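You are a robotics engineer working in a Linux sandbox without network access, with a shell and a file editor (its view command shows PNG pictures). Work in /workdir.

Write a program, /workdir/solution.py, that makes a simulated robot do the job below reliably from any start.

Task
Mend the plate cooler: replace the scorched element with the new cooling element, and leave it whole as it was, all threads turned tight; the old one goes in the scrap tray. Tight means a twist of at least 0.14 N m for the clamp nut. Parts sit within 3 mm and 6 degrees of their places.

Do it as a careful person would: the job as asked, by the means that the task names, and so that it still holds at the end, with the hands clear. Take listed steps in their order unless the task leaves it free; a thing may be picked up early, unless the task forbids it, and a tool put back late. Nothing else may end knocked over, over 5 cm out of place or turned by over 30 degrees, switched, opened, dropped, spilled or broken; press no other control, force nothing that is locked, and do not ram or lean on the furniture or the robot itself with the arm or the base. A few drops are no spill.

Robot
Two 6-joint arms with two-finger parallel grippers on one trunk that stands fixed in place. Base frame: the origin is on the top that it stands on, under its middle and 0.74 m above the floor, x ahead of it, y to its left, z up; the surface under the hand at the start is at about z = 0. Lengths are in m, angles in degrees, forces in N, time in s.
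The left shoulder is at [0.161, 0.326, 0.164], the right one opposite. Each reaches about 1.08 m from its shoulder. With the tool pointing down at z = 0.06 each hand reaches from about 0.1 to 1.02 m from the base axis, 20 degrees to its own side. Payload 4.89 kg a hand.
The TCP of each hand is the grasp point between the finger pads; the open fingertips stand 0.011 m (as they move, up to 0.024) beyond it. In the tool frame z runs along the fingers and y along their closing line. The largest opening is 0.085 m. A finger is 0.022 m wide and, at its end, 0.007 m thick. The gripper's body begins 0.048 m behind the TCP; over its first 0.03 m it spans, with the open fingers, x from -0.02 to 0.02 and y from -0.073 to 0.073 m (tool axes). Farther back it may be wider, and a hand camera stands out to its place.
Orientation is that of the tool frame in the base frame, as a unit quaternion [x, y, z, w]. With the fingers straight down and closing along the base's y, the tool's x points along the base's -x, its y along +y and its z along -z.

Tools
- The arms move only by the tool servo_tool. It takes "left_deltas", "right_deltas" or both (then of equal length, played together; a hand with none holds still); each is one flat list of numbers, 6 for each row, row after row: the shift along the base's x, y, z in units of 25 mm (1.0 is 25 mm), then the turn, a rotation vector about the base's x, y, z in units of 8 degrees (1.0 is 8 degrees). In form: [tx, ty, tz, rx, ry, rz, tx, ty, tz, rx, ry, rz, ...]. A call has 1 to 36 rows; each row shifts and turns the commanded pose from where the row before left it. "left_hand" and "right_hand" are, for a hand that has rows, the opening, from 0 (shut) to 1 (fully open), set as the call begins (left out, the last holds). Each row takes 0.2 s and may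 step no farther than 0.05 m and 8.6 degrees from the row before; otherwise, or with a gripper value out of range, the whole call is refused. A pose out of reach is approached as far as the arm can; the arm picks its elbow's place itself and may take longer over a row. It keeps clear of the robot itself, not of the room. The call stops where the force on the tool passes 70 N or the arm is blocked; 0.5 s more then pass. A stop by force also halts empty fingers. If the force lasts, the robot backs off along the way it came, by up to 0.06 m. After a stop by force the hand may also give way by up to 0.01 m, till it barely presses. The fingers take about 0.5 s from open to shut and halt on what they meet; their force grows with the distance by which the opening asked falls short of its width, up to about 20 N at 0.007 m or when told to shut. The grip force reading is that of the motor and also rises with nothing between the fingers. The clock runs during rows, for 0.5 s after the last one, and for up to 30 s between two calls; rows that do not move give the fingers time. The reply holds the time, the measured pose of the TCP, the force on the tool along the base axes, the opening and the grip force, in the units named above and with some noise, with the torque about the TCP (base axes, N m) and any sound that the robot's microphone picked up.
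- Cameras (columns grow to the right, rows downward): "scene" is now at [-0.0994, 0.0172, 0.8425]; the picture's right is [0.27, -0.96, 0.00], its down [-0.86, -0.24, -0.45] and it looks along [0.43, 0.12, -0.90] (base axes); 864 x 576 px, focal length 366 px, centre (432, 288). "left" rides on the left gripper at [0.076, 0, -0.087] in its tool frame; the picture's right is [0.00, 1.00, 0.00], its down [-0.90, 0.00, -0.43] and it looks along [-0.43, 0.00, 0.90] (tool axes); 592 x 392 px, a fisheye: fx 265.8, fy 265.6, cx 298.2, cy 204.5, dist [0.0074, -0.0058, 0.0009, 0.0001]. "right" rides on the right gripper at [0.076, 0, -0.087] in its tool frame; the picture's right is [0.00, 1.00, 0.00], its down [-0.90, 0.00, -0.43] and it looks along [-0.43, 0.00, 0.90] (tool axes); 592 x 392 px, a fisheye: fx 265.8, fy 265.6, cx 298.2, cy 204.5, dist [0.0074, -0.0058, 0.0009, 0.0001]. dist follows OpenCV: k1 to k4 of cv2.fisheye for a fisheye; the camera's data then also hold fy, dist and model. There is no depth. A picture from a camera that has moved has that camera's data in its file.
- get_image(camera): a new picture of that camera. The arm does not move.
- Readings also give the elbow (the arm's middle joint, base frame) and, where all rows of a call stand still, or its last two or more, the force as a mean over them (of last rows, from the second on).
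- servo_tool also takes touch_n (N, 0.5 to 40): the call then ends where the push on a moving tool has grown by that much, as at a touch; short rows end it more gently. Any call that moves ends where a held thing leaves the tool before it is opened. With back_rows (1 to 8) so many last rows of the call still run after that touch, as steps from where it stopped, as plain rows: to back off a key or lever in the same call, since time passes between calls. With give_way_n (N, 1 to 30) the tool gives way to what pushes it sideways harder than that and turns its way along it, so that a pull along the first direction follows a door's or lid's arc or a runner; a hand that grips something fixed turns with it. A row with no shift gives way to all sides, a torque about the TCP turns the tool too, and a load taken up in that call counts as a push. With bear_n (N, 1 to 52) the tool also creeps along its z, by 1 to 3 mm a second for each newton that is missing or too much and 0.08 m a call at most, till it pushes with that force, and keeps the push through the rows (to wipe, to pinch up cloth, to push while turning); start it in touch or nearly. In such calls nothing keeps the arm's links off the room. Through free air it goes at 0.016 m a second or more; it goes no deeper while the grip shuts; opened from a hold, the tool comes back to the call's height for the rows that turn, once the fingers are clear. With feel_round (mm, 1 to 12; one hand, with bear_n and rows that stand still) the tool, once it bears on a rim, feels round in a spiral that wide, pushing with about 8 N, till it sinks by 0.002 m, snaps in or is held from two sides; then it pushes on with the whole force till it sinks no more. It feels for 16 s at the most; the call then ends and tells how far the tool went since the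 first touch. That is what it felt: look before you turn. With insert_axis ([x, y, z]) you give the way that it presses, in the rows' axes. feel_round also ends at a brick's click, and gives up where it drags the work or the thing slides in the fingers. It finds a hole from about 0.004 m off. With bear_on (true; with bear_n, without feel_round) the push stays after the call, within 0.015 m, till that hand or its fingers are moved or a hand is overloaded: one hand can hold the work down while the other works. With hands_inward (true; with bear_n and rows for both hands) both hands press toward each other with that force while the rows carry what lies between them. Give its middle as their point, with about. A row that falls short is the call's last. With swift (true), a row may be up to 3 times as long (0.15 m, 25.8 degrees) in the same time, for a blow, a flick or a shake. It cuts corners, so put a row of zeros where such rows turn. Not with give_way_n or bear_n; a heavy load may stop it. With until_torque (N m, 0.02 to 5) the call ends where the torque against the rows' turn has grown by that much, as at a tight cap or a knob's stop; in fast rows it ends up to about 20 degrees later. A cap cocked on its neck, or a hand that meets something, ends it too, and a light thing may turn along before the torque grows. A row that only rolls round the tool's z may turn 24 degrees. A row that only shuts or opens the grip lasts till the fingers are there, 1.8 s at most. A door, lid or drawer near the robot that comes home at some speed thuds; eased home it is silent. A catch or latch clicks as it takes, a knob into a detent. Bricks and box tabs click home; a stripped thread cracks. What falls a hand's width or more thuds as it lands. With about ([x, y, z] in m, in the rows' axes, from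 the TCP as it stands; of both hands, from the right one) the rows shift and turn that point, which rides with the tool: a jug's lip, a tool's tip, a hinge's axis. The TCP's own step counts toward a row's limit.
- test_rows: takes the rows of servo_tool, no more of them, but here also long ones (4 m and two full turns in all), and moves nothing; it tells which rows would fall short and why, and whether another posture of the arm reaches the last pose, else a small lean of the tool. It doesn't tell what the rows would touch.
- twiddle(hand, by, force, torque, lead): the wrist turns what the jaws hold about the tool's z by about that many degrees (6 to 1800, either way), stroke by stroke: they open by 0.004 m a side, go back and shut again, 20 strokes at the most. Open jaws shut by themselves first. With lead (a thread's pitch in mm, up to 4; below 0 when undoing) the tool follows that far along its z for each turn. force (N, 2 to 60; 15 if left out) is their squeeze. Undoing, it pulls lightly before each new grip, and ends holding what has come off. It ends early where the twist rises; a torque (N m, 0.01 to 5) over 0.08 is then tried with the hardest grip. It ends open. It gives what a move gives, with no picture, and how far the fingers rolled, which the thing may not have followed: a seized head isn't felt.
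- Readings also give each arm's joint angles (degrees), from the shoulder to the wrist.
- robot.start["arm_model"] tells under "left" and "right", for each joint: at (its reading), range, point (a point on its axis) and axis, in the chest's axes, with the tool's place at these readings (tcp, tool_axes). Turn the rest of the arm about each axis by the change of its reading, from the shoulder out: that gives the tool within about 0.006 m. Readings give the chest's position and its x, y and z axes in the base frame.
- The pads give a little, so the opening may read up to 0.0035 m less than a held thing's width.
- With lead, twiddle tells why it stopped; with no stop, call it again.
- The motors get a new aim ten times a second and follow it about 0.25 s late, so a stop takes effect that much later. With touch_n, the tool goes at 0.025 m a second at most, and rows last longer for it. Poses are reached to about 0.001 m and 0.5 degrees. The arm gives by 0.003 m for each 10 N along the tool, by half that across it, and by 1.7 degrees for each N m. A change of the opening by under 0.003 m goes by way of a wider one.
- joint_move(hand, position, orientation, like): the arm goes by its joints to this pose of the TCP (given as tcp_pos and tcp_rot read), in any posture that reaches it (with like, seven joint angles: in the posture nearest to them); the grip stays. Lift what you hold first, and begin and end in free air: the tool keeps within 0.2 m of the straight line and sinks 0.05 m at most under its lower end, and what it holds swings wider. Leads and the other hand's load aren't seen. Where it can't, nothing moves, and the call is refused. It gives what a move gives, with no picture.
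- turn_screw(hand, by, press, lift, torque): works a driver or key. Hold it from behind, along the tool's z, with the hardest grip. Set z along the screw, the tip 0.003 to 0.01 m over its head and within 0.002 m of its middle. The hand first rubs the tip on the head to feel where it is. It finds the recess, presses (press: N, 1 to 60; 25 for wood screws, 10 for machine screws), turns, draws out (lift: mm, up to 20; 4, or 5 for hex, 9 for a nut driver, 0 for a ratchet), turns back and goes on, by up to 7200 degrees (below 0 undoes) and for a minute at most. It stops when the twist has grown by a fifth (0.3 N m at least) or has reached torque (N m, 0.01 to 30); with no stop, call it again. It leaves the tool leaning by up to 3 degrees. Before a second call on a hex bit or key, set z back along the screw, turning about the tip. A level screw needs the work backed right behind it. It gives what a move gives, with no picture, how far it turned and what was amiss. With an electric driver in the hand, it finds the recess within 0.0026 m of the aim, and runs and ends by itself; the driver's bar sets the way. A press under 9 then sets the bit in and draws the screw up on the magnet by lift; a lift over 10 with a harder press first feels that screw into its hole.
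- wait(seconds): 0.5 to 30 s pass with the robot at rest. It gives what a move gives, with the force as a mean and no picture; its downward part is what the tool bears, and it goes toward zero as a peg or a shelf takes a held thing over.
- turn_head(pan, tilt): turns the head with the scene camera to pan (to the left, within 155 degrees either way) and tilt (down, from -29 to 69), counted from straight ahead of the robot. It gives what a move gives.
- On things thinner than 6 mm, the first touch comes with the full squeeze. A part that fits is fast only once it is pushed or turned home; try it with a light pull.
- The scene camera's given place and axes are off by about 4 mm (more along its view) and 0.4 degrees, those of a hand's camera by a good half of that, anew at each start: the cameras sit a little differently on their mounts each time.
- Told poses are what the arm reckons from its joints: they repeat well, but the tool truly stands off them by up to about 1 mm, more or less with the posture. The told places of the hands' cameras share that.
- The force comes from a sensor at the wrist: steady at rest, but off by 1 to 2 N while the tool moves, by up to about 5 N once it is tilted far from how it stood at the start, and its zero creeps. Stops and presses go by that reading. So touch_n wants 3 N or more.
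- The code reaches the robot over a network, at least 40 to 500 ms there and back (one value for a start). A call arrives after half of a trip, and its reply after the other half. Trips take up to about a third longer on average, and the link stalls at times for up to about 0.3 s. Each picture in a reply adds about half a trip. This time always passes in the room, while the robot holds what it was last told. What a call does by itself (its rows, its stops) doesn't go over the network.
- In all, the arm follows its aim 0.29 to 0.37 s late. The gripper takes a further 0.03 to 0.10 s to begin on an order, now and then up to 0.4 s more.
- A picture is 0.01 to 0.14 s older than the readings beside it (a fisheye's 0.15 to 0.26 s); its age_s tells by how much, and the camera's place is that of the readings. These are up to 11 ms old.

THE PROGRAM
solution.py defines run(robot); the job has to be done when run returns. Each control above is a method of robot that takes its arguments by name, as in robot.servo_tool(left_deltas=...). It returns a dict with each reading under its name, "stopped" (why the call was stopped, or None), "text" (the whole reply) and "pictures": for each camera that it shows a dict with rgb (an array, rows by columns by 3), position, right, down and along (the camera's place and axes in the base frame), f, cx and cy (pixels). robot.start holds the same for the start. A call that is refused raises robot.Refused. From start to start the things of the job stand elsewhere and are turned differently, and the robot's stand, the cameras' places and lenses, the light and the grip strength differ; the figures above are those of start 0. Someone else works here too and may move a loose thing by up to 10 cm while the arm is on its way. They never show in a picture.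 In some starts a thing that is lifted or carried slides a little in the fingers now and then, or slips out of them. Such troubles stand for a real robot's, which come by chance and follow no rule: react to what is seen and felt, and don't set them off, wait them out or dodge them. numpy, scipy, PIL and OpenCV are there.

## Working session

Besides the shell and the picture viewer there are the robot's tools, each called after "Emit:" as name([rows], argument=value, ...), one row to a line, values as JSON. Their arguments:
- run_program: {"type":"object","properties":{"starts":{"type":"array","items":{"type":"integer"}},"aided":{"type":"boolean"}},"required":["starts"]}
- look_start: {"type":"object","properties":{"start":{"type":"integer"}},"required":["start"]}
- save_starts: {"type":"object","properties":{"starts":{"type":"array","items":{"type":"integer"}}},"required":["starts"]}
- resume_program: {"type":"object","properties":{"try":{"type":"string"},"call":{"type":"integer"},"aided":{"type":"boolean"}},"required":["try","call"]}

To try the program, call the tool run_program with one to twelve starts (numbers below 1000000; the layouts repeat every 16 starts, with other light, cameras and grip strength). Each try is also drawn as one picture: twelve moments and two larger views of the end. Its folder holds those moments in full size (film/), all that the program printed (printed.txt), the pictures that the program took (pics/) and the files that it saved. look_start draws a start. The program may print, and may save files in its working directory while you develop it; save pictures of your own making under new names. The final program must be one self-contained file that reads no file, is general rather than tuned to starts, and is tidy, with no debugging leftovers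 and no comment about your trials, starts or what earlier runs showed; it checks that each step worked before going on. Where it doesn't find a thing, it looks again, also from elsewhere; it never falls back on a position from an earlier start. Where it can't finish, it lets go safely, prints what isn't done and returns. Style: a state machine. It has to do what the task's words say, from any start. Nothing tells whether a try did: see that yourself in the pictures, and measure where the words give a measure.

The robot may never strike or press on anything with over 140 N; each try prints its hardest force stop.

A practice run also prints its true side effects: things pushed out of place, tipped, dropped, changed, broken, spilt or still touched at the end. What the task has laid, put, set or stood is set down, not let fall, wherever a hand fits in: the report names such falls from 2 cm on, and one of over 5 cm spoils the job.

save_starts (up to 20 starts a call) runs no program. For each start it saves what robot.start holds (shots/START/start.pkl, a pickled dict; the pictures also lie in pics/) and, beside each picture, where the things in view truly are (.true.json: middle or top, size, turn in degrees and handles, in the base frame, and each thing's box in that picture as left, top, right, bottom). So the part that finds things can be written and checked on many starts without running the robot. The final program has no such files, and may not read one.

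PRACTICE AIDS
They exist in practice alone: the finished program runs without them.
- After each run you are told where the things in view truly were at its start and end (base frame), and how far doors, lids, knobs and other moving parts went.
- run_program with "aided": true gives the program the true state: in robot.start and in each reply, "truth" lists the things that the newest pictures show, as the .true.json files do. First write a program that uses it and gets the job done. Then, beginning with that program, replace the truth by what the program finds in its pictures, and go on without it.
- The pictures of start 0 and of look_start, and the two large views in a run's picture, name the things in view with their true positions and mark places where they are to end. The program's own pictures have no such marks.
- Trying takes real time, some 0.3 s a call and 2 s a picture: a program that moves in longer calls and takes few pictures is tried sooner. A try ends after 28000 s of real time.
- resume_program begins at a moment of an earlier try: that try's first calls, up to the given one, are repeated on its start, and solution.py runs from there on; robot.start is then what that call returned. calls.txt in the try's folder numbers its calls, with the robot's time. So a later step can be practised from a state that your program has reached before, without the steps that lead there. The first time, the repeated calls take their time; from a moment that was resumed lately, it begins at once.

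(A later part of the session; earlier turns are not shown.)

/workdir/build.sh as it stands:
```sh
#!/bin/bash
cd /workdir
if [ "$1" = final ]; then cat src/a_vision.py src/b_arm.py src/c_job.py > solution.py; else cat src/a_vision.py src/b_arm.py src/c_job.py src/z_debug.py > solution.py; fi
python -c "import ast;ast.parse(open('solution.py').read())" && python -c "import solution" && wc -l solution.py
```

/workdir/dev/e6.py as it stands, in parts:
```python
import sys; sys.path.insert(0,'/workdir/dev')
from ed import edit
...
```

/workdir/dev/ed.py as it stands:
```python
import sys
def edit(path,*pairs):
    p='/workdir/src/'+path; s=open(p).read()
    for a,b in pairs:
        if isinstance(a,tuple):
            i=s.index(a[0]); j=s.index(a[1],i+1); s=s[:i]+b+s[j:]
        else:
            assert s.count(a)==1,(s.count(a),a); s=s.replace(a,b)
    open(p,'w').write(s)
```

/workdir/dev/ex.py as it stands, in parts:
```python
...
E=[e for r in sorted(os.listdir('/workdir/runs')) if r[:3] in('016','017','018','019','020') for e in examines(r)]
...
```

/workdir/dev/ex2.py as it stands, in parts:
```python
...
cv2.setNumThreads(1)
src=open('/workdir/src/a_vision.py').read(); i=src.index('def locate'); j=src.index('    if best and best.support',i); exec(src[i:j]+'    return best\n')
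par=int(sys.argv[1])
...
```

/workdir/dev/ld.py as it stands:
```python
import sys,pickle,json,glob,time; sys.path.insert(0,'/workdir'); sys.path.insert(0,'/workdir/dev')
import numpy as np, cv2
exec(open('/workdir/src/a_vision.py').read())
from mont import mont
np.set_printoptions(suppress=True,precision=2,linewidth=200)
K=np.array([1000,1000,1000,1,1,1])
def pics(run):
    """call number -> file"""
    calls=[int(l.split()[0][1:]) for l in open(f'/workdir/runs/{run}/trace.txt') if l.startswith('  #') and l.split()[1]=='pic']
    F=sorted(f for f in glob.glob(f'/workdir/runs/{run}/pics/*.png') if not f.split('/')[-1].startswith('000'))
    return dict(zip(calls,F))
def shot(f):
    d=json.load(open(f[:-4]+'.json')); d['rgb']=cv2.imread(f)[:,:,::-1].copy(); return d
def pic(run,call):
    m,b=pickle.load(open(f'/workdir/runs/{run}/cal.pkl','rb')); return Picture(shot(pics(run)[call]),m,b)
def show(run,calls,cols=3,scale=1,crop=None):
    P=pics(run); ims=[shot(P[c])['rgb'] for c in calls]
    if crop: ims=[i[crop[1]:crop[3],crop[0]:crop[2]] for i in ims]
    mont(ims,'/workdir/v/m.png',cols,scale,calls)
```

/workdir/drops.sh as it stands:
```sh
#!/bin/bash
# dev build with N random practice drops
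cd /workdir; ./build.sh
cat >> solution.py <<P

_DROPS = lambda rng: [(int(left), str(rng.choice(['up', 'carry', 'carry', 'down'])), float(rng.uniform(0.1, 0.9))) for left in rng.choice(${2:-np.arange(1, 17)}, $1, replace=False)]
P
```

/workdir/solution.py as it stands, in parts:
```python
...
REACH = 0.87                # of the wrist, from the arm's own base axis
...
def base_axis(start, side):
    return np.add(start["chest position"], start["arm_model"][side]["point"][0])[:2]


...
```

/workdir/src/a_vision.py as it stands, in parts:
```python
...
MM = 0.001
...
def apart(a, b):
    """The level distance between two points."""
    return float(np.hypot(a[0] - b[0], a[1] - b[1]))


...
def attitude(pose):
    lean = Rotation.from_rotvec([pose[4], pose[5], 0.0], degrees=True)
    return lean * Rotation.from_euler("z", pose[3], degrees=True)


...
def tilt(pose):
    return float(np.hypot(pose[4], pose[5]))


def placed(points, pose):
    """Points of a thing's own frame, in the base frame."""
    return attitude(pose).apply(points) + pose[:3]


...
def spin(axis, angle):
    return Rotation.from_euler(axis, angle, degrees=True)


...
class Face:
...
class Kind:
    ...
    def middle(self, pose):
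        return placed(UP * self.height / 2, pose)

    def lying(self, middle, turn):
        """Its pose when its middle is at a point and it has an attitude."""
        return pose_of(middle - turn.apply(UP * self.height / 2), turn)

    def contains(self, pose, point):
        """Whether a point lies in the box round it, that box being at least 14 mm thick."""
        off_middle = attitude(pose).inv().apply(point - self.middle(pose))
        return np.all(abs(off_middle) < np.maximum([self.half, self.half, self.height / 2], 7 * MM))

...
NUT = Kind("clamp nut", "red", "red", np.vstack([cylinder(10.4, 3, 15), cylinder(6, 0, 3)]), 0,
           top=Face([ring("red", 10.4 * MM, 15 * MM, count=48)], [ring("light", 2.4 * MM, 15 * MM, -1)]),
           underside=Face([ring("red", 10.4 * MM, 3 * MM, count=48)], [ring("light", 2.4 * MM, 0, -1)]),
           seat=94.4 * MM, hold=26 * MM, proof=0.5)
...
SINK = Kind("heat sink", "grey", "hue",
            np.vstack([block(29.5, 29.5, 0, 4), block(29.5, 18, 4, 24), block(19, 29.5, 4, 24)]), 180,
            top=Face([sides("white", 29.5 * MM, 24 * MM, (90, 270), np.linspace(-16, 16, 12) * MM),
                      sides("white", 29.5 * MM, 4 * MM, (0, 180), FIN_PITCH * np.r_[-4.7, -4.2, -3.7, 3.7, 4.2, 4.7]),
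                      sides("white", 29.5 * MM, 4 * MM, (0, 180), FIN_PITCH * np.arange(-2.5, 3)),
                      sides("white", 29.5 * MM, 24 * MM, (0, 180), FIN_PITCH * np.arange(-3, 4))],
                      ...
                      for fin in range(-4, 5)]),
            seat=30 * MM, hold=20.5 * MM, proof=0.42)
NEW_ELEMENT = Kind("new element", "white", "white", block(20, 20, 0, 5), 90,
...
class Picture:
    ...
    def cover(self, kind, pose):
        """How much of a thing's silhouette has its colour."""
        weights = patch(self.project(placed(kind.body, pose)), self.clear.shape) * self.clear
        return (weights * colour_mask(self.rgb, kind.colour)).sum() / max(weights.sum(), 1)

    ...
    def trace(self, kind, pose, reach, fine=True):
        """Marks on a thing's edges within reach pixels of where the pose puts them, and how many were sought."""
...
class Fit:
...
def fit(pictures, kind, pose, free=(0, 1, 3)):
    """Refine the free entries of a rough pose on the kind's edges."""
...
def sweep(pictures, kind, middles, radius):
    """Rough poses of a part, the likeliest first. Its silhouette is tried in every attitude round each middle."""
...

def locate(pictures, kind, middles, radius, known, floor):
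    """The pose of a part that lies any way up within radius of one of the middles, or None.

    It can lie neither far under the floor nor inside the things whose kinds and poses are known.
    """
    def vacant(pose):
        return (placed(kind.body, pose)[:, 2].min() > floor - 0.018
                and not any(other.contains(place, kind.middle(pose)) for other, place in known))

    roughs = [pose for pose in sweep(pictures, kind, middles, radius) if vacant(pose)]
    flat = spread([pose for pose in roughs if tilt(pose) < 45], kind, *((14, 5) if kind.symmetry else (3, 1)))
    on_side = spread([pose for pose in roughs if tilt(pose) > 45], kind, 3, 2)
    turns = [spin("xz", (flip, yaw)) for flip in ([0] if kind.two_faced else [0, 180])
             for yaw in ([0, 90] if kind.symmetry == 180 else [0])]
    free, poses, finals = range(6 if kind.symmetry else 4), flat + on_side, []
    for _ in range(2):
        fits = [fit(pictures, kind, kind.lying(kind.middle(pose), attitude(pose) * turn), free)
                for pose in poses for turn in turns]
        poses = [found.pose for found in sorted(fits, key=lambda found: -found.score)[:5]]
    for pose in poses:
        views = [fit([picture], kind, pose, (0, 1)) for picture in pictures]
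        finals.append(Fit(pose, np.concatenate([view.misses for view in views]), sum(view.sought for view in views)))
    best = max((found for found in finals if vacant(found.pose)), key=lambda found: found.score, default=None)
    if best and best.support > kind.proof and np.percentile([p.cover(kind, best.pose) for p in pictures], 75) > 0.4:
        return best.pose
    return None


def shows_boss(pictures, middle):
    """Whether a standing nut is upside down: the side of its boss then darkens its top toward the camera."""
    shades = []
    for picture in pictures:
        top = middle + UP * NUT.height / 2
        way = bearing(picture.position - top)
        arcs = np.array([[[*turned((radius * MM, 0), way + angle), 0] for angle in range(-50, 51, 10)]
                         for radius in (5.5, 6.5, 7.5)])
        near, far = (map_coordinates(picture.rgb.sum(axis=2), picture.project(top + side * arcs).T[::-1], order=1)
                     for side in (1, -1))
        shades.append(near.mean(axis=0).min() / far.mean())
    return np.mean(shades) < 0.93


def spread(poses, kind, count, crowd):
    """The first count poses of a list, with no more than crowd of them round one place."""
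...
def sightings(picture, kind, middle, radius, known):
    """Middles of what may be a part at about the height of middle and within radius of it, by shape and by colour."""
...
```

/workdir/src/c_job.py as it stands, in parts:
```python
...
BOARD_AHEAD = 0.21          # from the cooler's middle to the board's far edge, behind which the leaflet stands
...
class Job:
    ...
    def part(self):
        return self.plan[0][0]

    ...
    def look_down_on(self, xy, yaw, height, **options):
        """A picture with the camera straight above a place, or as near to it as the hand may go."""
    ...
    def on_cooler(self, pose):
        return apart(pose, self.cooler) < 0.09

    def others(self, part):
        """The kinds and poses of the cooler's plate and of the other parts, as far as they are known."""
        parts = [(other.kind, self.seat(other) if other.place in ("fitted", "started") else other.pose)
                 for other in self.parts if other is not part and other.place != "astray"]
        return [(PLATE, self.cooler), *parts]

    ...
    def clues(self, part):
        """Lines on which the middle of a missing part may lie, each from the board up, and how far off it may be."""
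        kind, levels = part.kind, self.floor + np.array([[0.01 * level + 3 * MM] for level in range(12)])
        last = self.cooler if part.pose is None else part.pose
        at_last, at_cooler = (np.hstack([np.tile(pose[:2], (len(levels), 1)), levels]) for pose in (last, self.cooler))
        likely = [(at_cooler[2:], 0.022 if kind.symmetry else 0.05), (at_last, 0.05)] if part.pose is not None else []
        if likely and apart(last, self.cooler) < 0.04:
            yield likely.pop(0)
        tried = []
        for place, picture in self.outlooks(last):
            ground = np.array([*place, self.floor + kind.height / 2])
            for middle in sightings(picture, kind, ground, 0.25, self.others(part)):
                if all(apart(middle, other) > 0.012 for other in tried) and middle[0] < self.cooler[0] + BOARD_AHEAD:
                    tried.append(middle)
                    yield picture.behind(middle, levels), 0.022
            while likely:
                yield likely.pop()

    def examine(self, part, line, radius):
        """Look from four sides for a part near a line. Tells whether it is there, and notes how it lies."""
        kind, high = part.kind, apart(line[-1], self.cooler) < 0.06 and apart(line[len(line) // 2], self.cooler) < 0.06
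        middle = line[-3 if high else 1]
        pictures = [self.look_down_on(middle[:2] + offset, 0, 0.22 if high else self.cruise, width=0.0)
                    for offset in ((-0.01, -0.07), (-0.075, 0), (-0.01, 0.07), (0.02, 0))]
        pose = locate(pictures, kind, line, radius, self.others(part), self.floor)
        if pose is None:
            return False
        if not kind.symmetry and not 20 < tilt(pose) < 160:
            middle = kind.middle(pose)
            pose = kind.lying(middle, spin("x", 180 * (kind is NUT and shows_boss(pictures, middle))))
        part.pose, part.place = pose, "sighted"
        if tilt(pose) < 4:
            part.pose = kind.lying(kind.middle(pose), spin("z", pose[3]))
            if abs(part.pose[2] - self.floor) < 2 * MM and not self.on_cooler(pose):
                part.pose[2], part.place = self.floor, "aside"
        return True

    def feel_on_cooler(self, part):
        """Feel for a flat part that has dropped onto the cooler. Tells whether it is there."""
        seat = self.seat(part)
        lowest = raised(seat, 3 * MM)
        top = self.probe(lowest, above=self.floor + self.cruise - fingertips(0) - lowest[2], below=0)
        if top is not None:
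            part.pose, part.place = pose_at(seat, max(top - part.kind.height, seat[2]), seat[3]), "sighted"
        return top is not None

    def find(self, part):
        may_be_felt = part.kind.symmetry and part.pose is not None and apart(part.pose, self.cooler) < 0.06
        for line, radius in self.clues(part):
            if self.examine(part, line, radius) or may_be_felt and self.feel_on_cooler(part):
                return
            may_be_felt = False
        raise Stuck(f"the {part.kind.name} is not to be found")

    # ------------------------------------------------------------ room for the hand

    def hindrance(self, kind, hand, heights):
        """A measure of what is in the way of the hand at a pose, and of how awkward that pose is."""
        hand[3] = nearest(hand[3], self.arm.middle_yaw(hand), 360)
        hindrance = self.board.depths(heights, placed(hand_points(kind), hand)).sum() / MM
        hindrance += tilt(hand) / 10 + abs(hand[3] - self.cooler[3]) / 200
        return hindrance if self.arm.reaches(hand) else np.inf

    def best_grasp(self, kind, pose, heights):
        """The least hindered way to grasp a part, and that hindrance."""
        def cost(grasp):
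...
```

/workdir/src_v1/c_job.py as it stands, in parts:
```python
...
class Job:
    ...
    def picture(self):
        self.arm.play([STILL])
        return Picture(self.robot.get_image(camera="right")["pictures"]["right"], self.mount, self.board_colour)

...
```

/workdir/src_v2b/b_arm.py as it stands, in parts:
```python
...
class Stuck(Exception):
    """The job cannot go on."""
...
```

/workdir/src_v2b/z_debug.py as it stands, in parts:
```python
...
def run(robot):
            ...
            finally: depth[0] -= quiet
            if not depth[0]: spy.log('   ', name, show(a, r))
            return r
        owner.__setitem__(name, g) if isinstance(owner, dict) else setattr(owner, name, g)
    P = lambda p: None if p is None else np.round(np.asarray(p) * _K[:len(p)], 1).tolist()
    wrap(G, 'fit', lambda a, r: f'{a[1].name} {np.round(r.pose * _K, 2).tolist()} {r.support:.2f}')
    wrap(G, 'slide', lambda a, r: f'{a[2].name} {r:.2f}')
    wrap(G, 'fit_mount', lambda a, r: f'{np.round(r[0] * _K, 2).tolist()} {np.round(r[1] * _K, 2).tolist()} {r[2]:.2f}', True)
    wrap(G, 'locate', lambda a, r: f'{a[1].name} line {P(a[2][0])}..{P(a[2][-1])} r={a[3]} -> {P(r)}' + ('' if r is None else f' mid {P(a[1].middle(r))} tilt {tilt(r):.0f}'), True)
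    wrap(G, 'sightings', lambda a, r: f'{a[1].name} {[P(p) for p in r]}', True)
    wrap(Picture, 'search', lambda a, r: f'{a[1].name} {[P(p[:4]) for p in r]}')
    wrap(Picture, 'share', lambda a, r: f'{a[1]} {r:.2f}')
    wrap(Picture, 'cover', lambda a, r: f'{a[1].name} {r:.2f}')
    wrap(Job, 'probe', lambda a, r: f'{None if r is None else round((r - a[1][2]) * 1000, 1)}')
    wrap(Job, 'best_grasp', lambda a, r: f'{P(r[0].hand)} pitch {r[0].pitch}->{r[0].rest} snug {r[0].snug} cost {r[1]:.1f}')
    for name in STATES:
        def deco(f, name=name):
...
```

View /workdir/v/m.png

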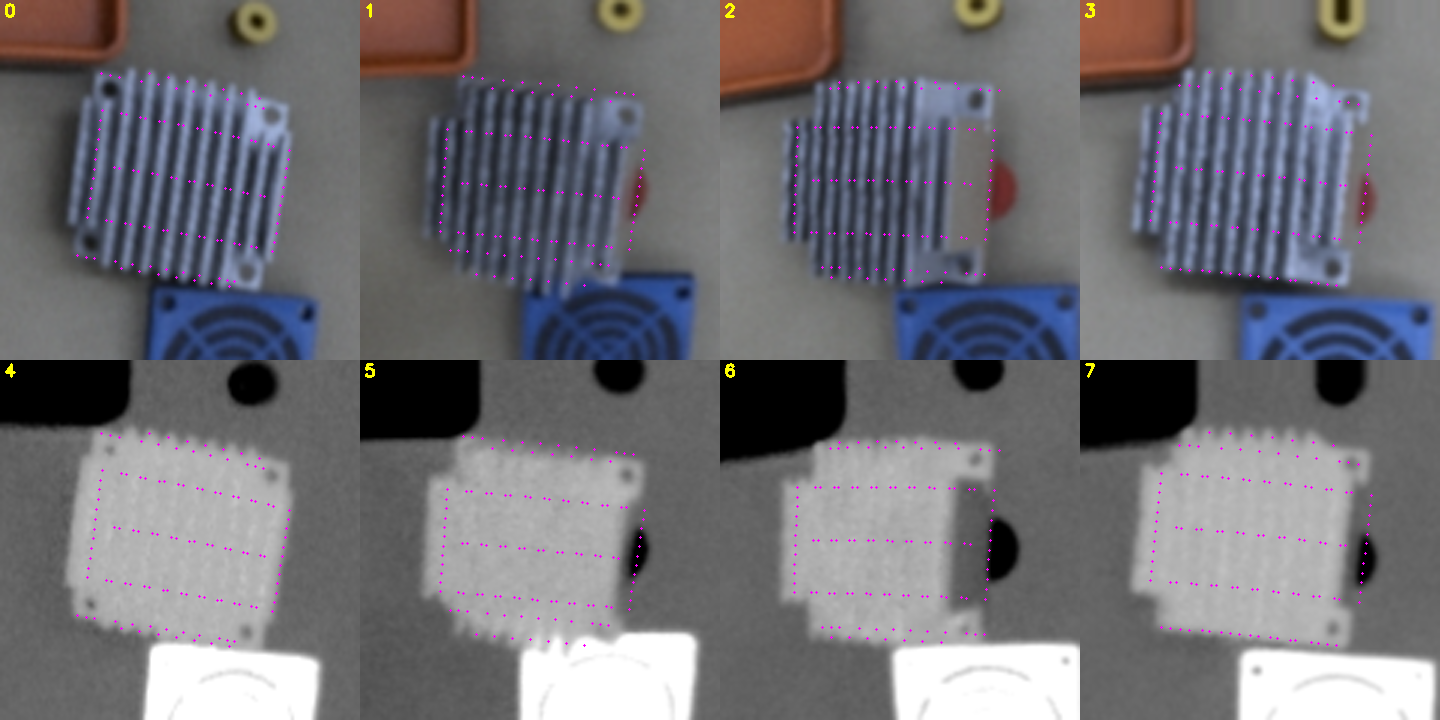

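```bash
cd /workdir; python - <<'P'
import sys; sys.path.insert(0,'/workdir/dev')
from ed import edit
edit('a_vision.py',(('def locate(','def shows_boss('),
'''def locate(pictures, kind, middles, radius, known, floor):
    """The best fit of a part that lies any way up within radius of one of the middles, or None.

    It can lie neither far under the floor nor inside the things whose kinds and poses are known.
    """
    def vacant(pose):
        return (placed(kind.body, pose)[:, 2].min() > floor - 0.018
                and not any(other.contains(place, kind.middle(pose)) for other, place in known))

    def refined(model, poses, count):
        turns = [spin("xz", (flip, yaw)) for flip in ([0] if kind.two_faced else [0, 180])
                 for yaw in ([0, 90] if kind.symmetry == 180 else [0])]
        fits = [fit(pictures, model, kind.lying(kind.middle(pose), attitude(pose) * turn), free)
                for pose in poses for turn in turns]
        return [found.pose for found in sorted(fits, key=lambda found: -found.score)[:count]]

    free = range(6 if kind.symmetry else 4)
    roughs = [pose for pose in sweep(pictures, kind, middles, radius) if vacant(pose)]
    flat = spread([pose for pose in roughs if tilt(pose) < 45], kind, *((14, 5) if kind.symmetry else (3, 1)))
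    roughs = flat + spread([pose for pose in roughs if tilt(pose) > 45], kind, 3, 2)
    seeds = refined(kind, roughs, 4)
    if kind.top.outline and kind.symmetry:
        seeds += refined(replace(kind, top=Face()), roughs, 4)
    finals = []
    for pose in filter(vacant, refined(kind, seeds, 5)):
        views = [fit([picture], kind, pose, (0, 1)) for picture in pictures]
        finals.append(Fit(pose, np.concatenate([view.misses for view in views]), sum(view.sought for view in views)))
    best = max(finals, key=lambda found: found.score, default=None)
    return best if best and np.percentile([picture.cover(kind, best.pose) for picture in pictures], 75) > 0.4 else None


'''))
P
cd dev; cat > ex4.py <<'P'
from ex import *
cv2.setNumThreads(1)
par=int(sys.argv[1]); sel=eval(sys.argv[2])
for i,e in [(i,e) for i,e in enumerate(E) if sel(i,e)][par::2]:
    t0=time.time(); P=[pic(e['run'],c) for c in e['calls']]; k=e['kind']; f=locate(P,k,e['line'],e['radius'],e['taken'],e['cooler'][2])
    if f is None: print(i,e['run'][-3:],k.name.replace(' ','_'),'none',flush=True); continue
    d,tt=min([(np.linalg.norm(k.middle(f.pose)-t[0])*1000,t[1]) for t in e['truth']] or [(999,0)])
    print(i,e['run'][-3:],k.name.replace(' ','_'),'TRUE' if d<6 else 'near' if d<30 else 'false',f"d={d:.0f} tilt={tilt(f.pose):.0f}/{tt} sup={f.support:.2f} t={time.time()-t0:.0f}",flush=True)
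P
S='lambda i,e: i in (20,42,114,121,127,174,236,238,243,310,313,316,318,321,190,204)'; (timeout 575 python ex4.py 0 "$S" > /tmp/c0 & timeout 575 python ex4.py 1 "$S" > /tmp/c1; wait); sort -n /tmp/c0 /tmp/c1
```

```text
20 102 heat_sink TRUE d=1 tilt=16/17 sup=0.75 t=27
42 106 heat_sink TRUE d=0 tilt=19/19 sup=0.93 t=29
114 113 heat_sink TRUE d=3 tilt=89/90 sup=0.56 t=24
121 113 heat_sink TRUE d=2 tilt=89/90 sup=0.43 t=26
127 113 heat_sink TRUE d=2 tilt=90/90 sup=0.48 t=27
174 118 heat_sink TRUE d=1 tilt=7/9 sup=0.75 t=26
190 120 heat_sink TRUE d=2 tilt=0/0 sup=0.67 t=26
204 122 heat_sink TRUE d=2 tilt=1/0 sup=0.62 t=25
236 126 heat_sink none
238 126 heat_sink none
243 126 heat_sink near d=8 tilt=0/18 sup=0.47 t=28
310 134 heat_sink false d=128 tilt=94/21 sup=0.43 t=27
313 134 heat_sink TRUE d=1 tilt=20/21 sup=0.82 t=28
316 134 heat_sink none
318 134 heat_sink false d=182 tilt=86/21 sup=0.38 t=23
321 134 heat_sink false d=651 tilt=3/21 sup=0.12 t=24
```

```bash
cd /workdir/dev; python - <<'P'
from ex import *
e=E[243]; P=[pic(e['run'],c) for c in e['calls']]
plain=replace(SINK,top=Face())
def sh(f): return f'{SINK.middle(f.pose)*1000} {f.pose[3:]} {f.support:.2f} {f.score:.0f}'
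for yaw in (-6,84):
  for lean in (10,18,26):
    p=SINK.lying(np.array([.354,.016,.032]),attitude([0,0,0,yaw,lean,0]))
    g=fit(P,plain,p,range(6))
    print(yaw,lean,sh(fit(P,SINK,p,range(6))),'| plain',sh(g),'->',sh(fit(P,SINK,g.pose,range(6))))
r=sweep(P,SINK,e['line'],e['radius'])
for p in spread([p for p in r if tilt(p)<45],SINK,14,5): print(SINK.middle(p)*1000,p[3:],'|',sh(fit(P,plain,p,range(6))))
P
```

```text
-6 10 [354.8   19.57  29.06] [-5.31 27.19 -2.96] 0.39 -34 | plain [354.38  15.08  33.12] [-5.91 21.76 -0.13] 0.53 1 -> [354.7   17.75  23.87] [-5.32 34.82 -3.47] 0.41 -31
-6 18 [354.81  19.56  29.15] [-5.31 27.28 -2.82] 0.40 -34 | plain [354.38  15.07  33.11] [-5.91 21.82 -0.13] 0.54 2 -> [354.7   17.75  23.87] [-5.32 34.82 -3.47] 0.41 -31
-6 26 [354.7   17.75  23.87] [-5.32 34.82 -3.48] 0.41 -31 | plain [354.38  15.07  33.11] [-5.92 21.81 -0.13] 0.54 2 -> [354.7   17.75  23.87] [-5.32 34.82 -3.47] 0.41 -31
84 10 [354.24  16.19  32.17] [84.61 18.07  0.12] 0.35 -52 | plain [354.27  15.06  33.1 ] [84.   21.74  0.75] 0.54 5 -> [353.58  14.26  26.98] [83.75 27.28  0.12] 0.29 -73
84 18 [354.23  16.19  32.16] [84.61 18.08  0.12] 0.35 -52 | plain [354.27  15.06  33.08] [84.01 21.75  0.69] 0.54 6 -> [353.56  14.27  26.92] [83.75 27.27  0.19] 0.29 -73
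84 26 [354.32  16.35  30.26] [83.82 29.24 -1.83] 0.30 -72 | plain [354.27  15.06  33.1 ] [84.   21.74  0.75] 0.54 6 -> [353.58  14.26  26.98] [83.75 27.28  0.12] 0.29 -73
[351.69  12.87  14.4 ] [0. 0. 0.] | [354.57  15.06  33.18] [-5.52 21.72 -3.46] 0.52 2
[351.69  12.87  14.4 ] [ -0. -20.   0.] | [354.58  15.02  32.15] [ -5.25 -21.29  -0.75] 0.36 -25
[354.82  15.39  24.4 ] [80.   10.   17.32] | [354.29  15.06  33.09] [84.05 21.82  0.55] 0.54 6
[352.97  15.39  24.4 ] [0. 0. 0.] | [354.58  15.06  33.18] [-5.52 21.71 -3.46] 0.52 2
[352.97  15.39  24.4 ] [80.  0.  0.] | [354.27  15.06  33.1 ] [84.   21.74  0.75] 0.54 6
[356.09  14.21  34.4 ] [80. 20.  0.] | [354.27  15.06  33.1 ] [84.   21.74  0.76] 0.54 6
[356.09  14.21  34.4 ] [ 80.    10.   -17.32] | [354.57  15.08  32.93] [84.39 21.05 -3.13] 0.52 -4
[353.54 -16.63  14.4 ] [ -0.   -10.    17.32] | [352.27 -19.23  27.03] [ 0.6  -4.89 14.29] 0.22 -48
[353.54 -16.63  14.4 ] [ -0. -20.   0.] | [352.07 -18.86  30.16] [-0.74 -0.03  4.88] 0.19 -54
[351.69 -16.63  14.4 ] [  0.    10.   -17.32] | [350.52 -26.16  25.87] [ -6.49   7.71 -36.45] 0.15 -62
[353.54 -16.63  14.4 ] [0. 0. 0.] | [351.68 -24.17  28.08] [-2.6  38.95  3.82] 0.18 -60
[353.54 -16.63  14.4 ] [ 0. 20.  0.] | [352.29 -16.54  24.62] [-1.4  26.31 -3.39] 0.18 -58
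[346.31   9.35  44.4 ] [ 20.   -10.    17.32] | [349.41  12.84  38.7 ] [11.27 -9.76 25.33] 0.17 -62
[344.47   7.51  44.4 ] [ 30.   -10.    17.32] | [346.07  10.39  43.22] [ 22.09 -14.85  11.32] 0.15 -67
```

```bash
cd /workdir; python - <<'P'
import sys; sys.path.insert(0,'/workdir/dev')
from ed import edit
edit('a_vision.py',(('    seeds = refined(kind, roughs, 4)','    return best if best'),
'''    models = [kind, replace(kind, top=Face())] if kind is SINK else [kind]    # leaning fins may mislead
    seeds = [pose for model in models for pose in refined(model, roughs, 4)]
    best = max((judged(model, pose) for model in models for pose in refined(model, seeds, 5) if vacant(pose)),
               key=lambda found: found.score, default=None)
'''),('''    free = range(6 if kind.symmetry else 4)
    roughs = [pose for pose in sweep''','''    def judged(model, pose):
        views = [fit([picture], model, pose, (0, 1)) for picture in pictures]
        return Fit(pose, np.concatenate([view.misses for view in views]), sum(view.sought for view in views))

    free = range(6 if kind.symmetry else 4)
    roughs = [pose for pose in sweep'''),('seat=30 * MM, hold=20.5 * MM, proof=0.42)','seat=30 * MM, hold=20.5 * MM, proof=0.5)'))
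edit('c_job.py',(('    def examine(','    def feel_on_cooler('),
'''    def examine(self, part, line, radius):
        """Look from four sides for a part near a line. Gives its best fit, or None."""
        kind, high = part.kind, apart(line[-1], self.cooler) < 0.06 and apart(line[len(line) // 2], self.cooler) < 0.06
        middle = line[-3 if high else 1]
        pictures = [self.look_down_on(middle[:2] + offset, 0, 0.22 if high else self.cruise, width=0.0)
                    for offset in ((-0.01, -0.07), (-0.075, 0), (-0.01, 0.07), (0.02, 0))]
        found = locate(pictures, kind, line, radius, self.others(part), self.floor)
        if found and not kind.symmetry and not 20 < tilt(found.pose) < 160:
            middle = kind.middle(found.pose)
            found.pose = kind.lying(middle, spin("x", 180 * (kind is NUT and shows_boss(pictures, middle))))
        return found

    def note(self, part, pose):
        """Note where a part has been seen."""
        part.pose, part.place = pose, "sighted"
        if tilt(pose) < 4:
            part.pose = part.kind.lying(part.kind.middle(pose), spin("z", pose[3]))
            if abs(part.pose[2] - self.floor) < 2 * MM and not self.on_cooler(pose):
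                part.pose[2], part.place = self.floor, "aside"

'''),(('    def find(self, part):','    # ------------------------------------------------------------ room for the hand'),
'''    def find(self, part):
        """Follow the clues till the part is clearly seen or felt; failing that, take the best likeness."""
        may_be_felt = part.kind.symmetry and part.pose is not None and apart(part.pose, self.cooler) < 0.06
        likenesses = []
        for line, radius in self.clues(part):
            found = self.examine(part, line, radius)
            if found and found.support > part.kind.proof:
                return self.note(part, found.pose)
            if may_be_felt and self.feel_on_cooler(part):
                return
            may_be_felt = False
            if found and found.support > 0.75 * part.kind.proof:
                vain_tries = sum(apart(hand, found.pose) < 0.03 for hand in self.failed)
                likenesses.append((found.support - 0.05 * vain_tries, found.pose))
        if not likenesses:
            raise Stuck(f"the {part.kind.name} is not to be found")
        self.note(part, max(likenesses, key=lambda likeness: likeness[0])[1])

'''),('''            for middle in sightings(picture, kind, ground, 0.25, self.others(part)):
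''','''            for middle in sorted(sightings(picture, kind, ground, 0.25, self.others(part)), key=self.on_cooler):
'''))
edit('z_debug.py',("""-> {P(r)}' + ('' if r is None else f' mid {P(a[1].middle(r))} tilt {tilt(r):.0f}'), True)""","""-> {P(r and r.pose)}' + ('' if r is None else f' mid {P(a[1].middle(r.pose))} tilt {tilt(r.pose):.0f} sup {r.support:.2f}'), True)"""))
P
./build.sh; cd dev;  S='lambda i,e: i in (20,42,114,121,127,174,236,238,243,310,313,316,318,321,190,204,21,19,54,28)'; (timeout 575 python ex4.py 0 "$S" > /tmp/c0 & timeout 575 python ex4.py 1 "$S" > /tmp/c1; wait); sort -n /tmp/c0 /tmp/c1
```

```text
1683 solution.py
19 102 heat_sink none
20 102 heat_sink TRUE d=1 tilt=16/17 sup=0.75 t=30
21 102 heat_sink TRUE d=2 tilt=0/0 sup=0.71 t=30
28 104 heat_sink none
42 106 heat_sink TRUE d=0 tilt=19/19 sup=0.93 t=34
54 108 heat_sink false d=38 tilt=14/0 sup=0.45 t=27
114 113 heat_sink TRUE d=3 tilt=89/90 sup=0.56 t=28
121 113 heat_sink TRUE d=2 tilt=89/90 sup=0.43 t=29
127 113 heat_sink TRUE d=2 tilt=90/90 sup=0.48 t=31
174 118 heat_sink TRUE d=1 tilt=7/9 sup=0.75 t=28
190 120 heat_sink TRUE d=2 tilt=0/0 sup=0.67 t=32
204 122 heat_sink TRUE d=2 tilt=1/0 sup=0.65 t=29
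236 126 heat_sink none
238 126 heat_sink none
243 126 heat_sink TRUE d=1 tilt=21/18 sup=0.55 t=33
310 134 heat_sink false d=128 tilt=94/21 sup=0.43 t=31
313 134 heat_sink TRUE d=1 tilt=20/21 sup=0.82 t=33
316 134 heat_sink none
318 134 heat_sink false d=182 tilt=86/21 sup=0.38 t=28
321 134 heat_sink false d=647 tilt=3/21 sup=0.51 t=28
```

```bash
cd /workdir; python - <<'P'
import re,glob,collections
S=collections.defaultdict(list)
for f in glob.glob('/workdir/runs/01[6-9]_*/trace.txt'):
    L=open(f).read().split('\n')
    for i,l in enumerate(L):
        m=re.match(r'    fit (.*?) \[.*\] ([\d.]+)$',l)
        if m and L[i-1].startswith('    fit '+m[1]) and 'does not lie' not in ' '.join(L[i+1:i+3]): S[m[1]].append(float(m[2]))
for k,v in S.items(): print(k,len(v),sorted(v)[:8])
P
```

```text
new element 41 [0.75, 0.75, 0.75, 0.75, 0.75, 0.78, 0.81, 0.81]
heat sink 51 [0.61, 0.63, 0.65, 0.67, 0.71, 0.72, 0.73, 0.75]
fan 51 [0.79, 0.81, 0.84, 0.85, 0.85, 0.87, 0.89, 0.89]
guard 49 [0.82, 0.86, 0.88, 0.89, 0.89, 0.9, 0.9, 0.91]
collar 79 [1.0, 1.0, 1.0, 1.0, 1.0, 1.0, 1.0, 1.0]
clamp nut 83 [0.91, 0.93, 0.93, 0.95, 0.95, 0.95, 0.96, 0.96]
scorched element 6 [1.0, 1.0, 1.0, 1.0, 1.0, 1.0]
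```

```bash
cd /workdir; python - <<'P'
import sys; sys.path.insert(0,'/workdir/dev')
from ed import edit
edit('a_vision.py',('seat=30 * MM, hold=20.5 * MM, proof=0.5)','seat=30 * MM, hold=20.5 * MM, proof=0.52)'))
edit('c_job.py',('''                if all(apart(middle, other) > 0.012 for other in tried) and middle[0] < self.cooler[0] + BOARD_AHEAD:
''','''                handy = middle[0] < self.cooler[0] + BOARD_AHEAD and apart(middle, self.arm.axis) < REACH + 0.04
                if handy and all(apart(middle, other) > 0.012 for other in tried):
'''))
P
./build.sh; python - <<'P'
import pickle,sys; sys.path.insert(0,'/workdir')
import solution as S
for n in (0,1,3,5,7): print(S.base_axis(pickle.load(open(f'/workdir/shots/{n}/start.pkl','rb')),'right'))
P
./rec.sh 019_start129 019_start130 019_start131 | cut -c1-150 | grep -A9 "did not meet\|met something"
```

```text
1684 solution.py
[ 0.1 -0.4]
[ 0.1 -0.4]
[ 0.1 -0.4]
[ 0.1 -0.4]
[ 0.1 -0.4]
~fingers did not meet the new element.
  search #375
      T coolingelement:[310,264,13],-90.0,0
     loc 0.022  [310.3, 264.5, 13.4] tilt 2
  pick_up #391
      [310.3,251.5,34.1,-90.0,0.0,-0.0] pitch 0->0 snug False cost 10.5
  lay_aside #397
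  search #402
      T coolingelement:[300,-126,13],0.0,0
     loc 0.022  [299.9, -126.1, 13.2] tilt 2
--
~fingers did not meet the heat sink.
  search #493
      T heatsink:[324,-133,23],-83.0,0
     loc 0.022  [323.3, -132.1, 23.5] tilt 1
  pick_up #509
      [323.3,-132.1,31.6,6.6,0.0,0.0] pitch 0->0 snug True cost 0.0
  fit_on #520
      probe 0.3
  ok heat sink: fitted
~fan has slipped out of the fingers.
--
~fingers did not meet the heat sink.
  search #402
      T heatsink:[441,-55,23],-90.0,0
     loc 0.022  [441.0, -54.3, 23.8] tilt 0
  pick_up #418
      [441.0,-54.3,31.4,0.1,0.0,0.0] pitch 0->0 snug True cost 0.0
  fit_on #429
      probe 0.2
  ok heat sink: fitted
~fan has slipped out of the fingers.
--
~fingers met something on their way round the guard.
  search #486
      T filterguard:[437,184,16],179.0,0
     loc 0.022  [437.3, 184.6, 16.2] tilt 0
  pick_up #502
      [437.3,184.6,32.5,-0.6,0.0,0.0] pitch 0->0 snug True cost 0.0
  fit_on #513
      probe -0.1
  ok guard: fitted
~clamp nut has slipped out of the fingers.
```

```bash
cd /workdir; ./drops.sh 3 "[12,11,10,10,9,8,7,7,6,5]"; cd dev; S='lambda i,e: e["kind"] is not SINK and e["old"] and (e["state"]!="survey" or i%4==0)'; nohup python ex4.py 0 "$S" > /tmp/d0 2>&1 & cd /workdir/dev; S='lambda i,e: e["kind"] is not SINK and e["old"] and (e["state"]!="survey" or i%4==0)'; nohup python ex4.py 1 "$S" > /tmp/d1 2>&1 & sleep 1
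```

```text
1684 solution.py
```

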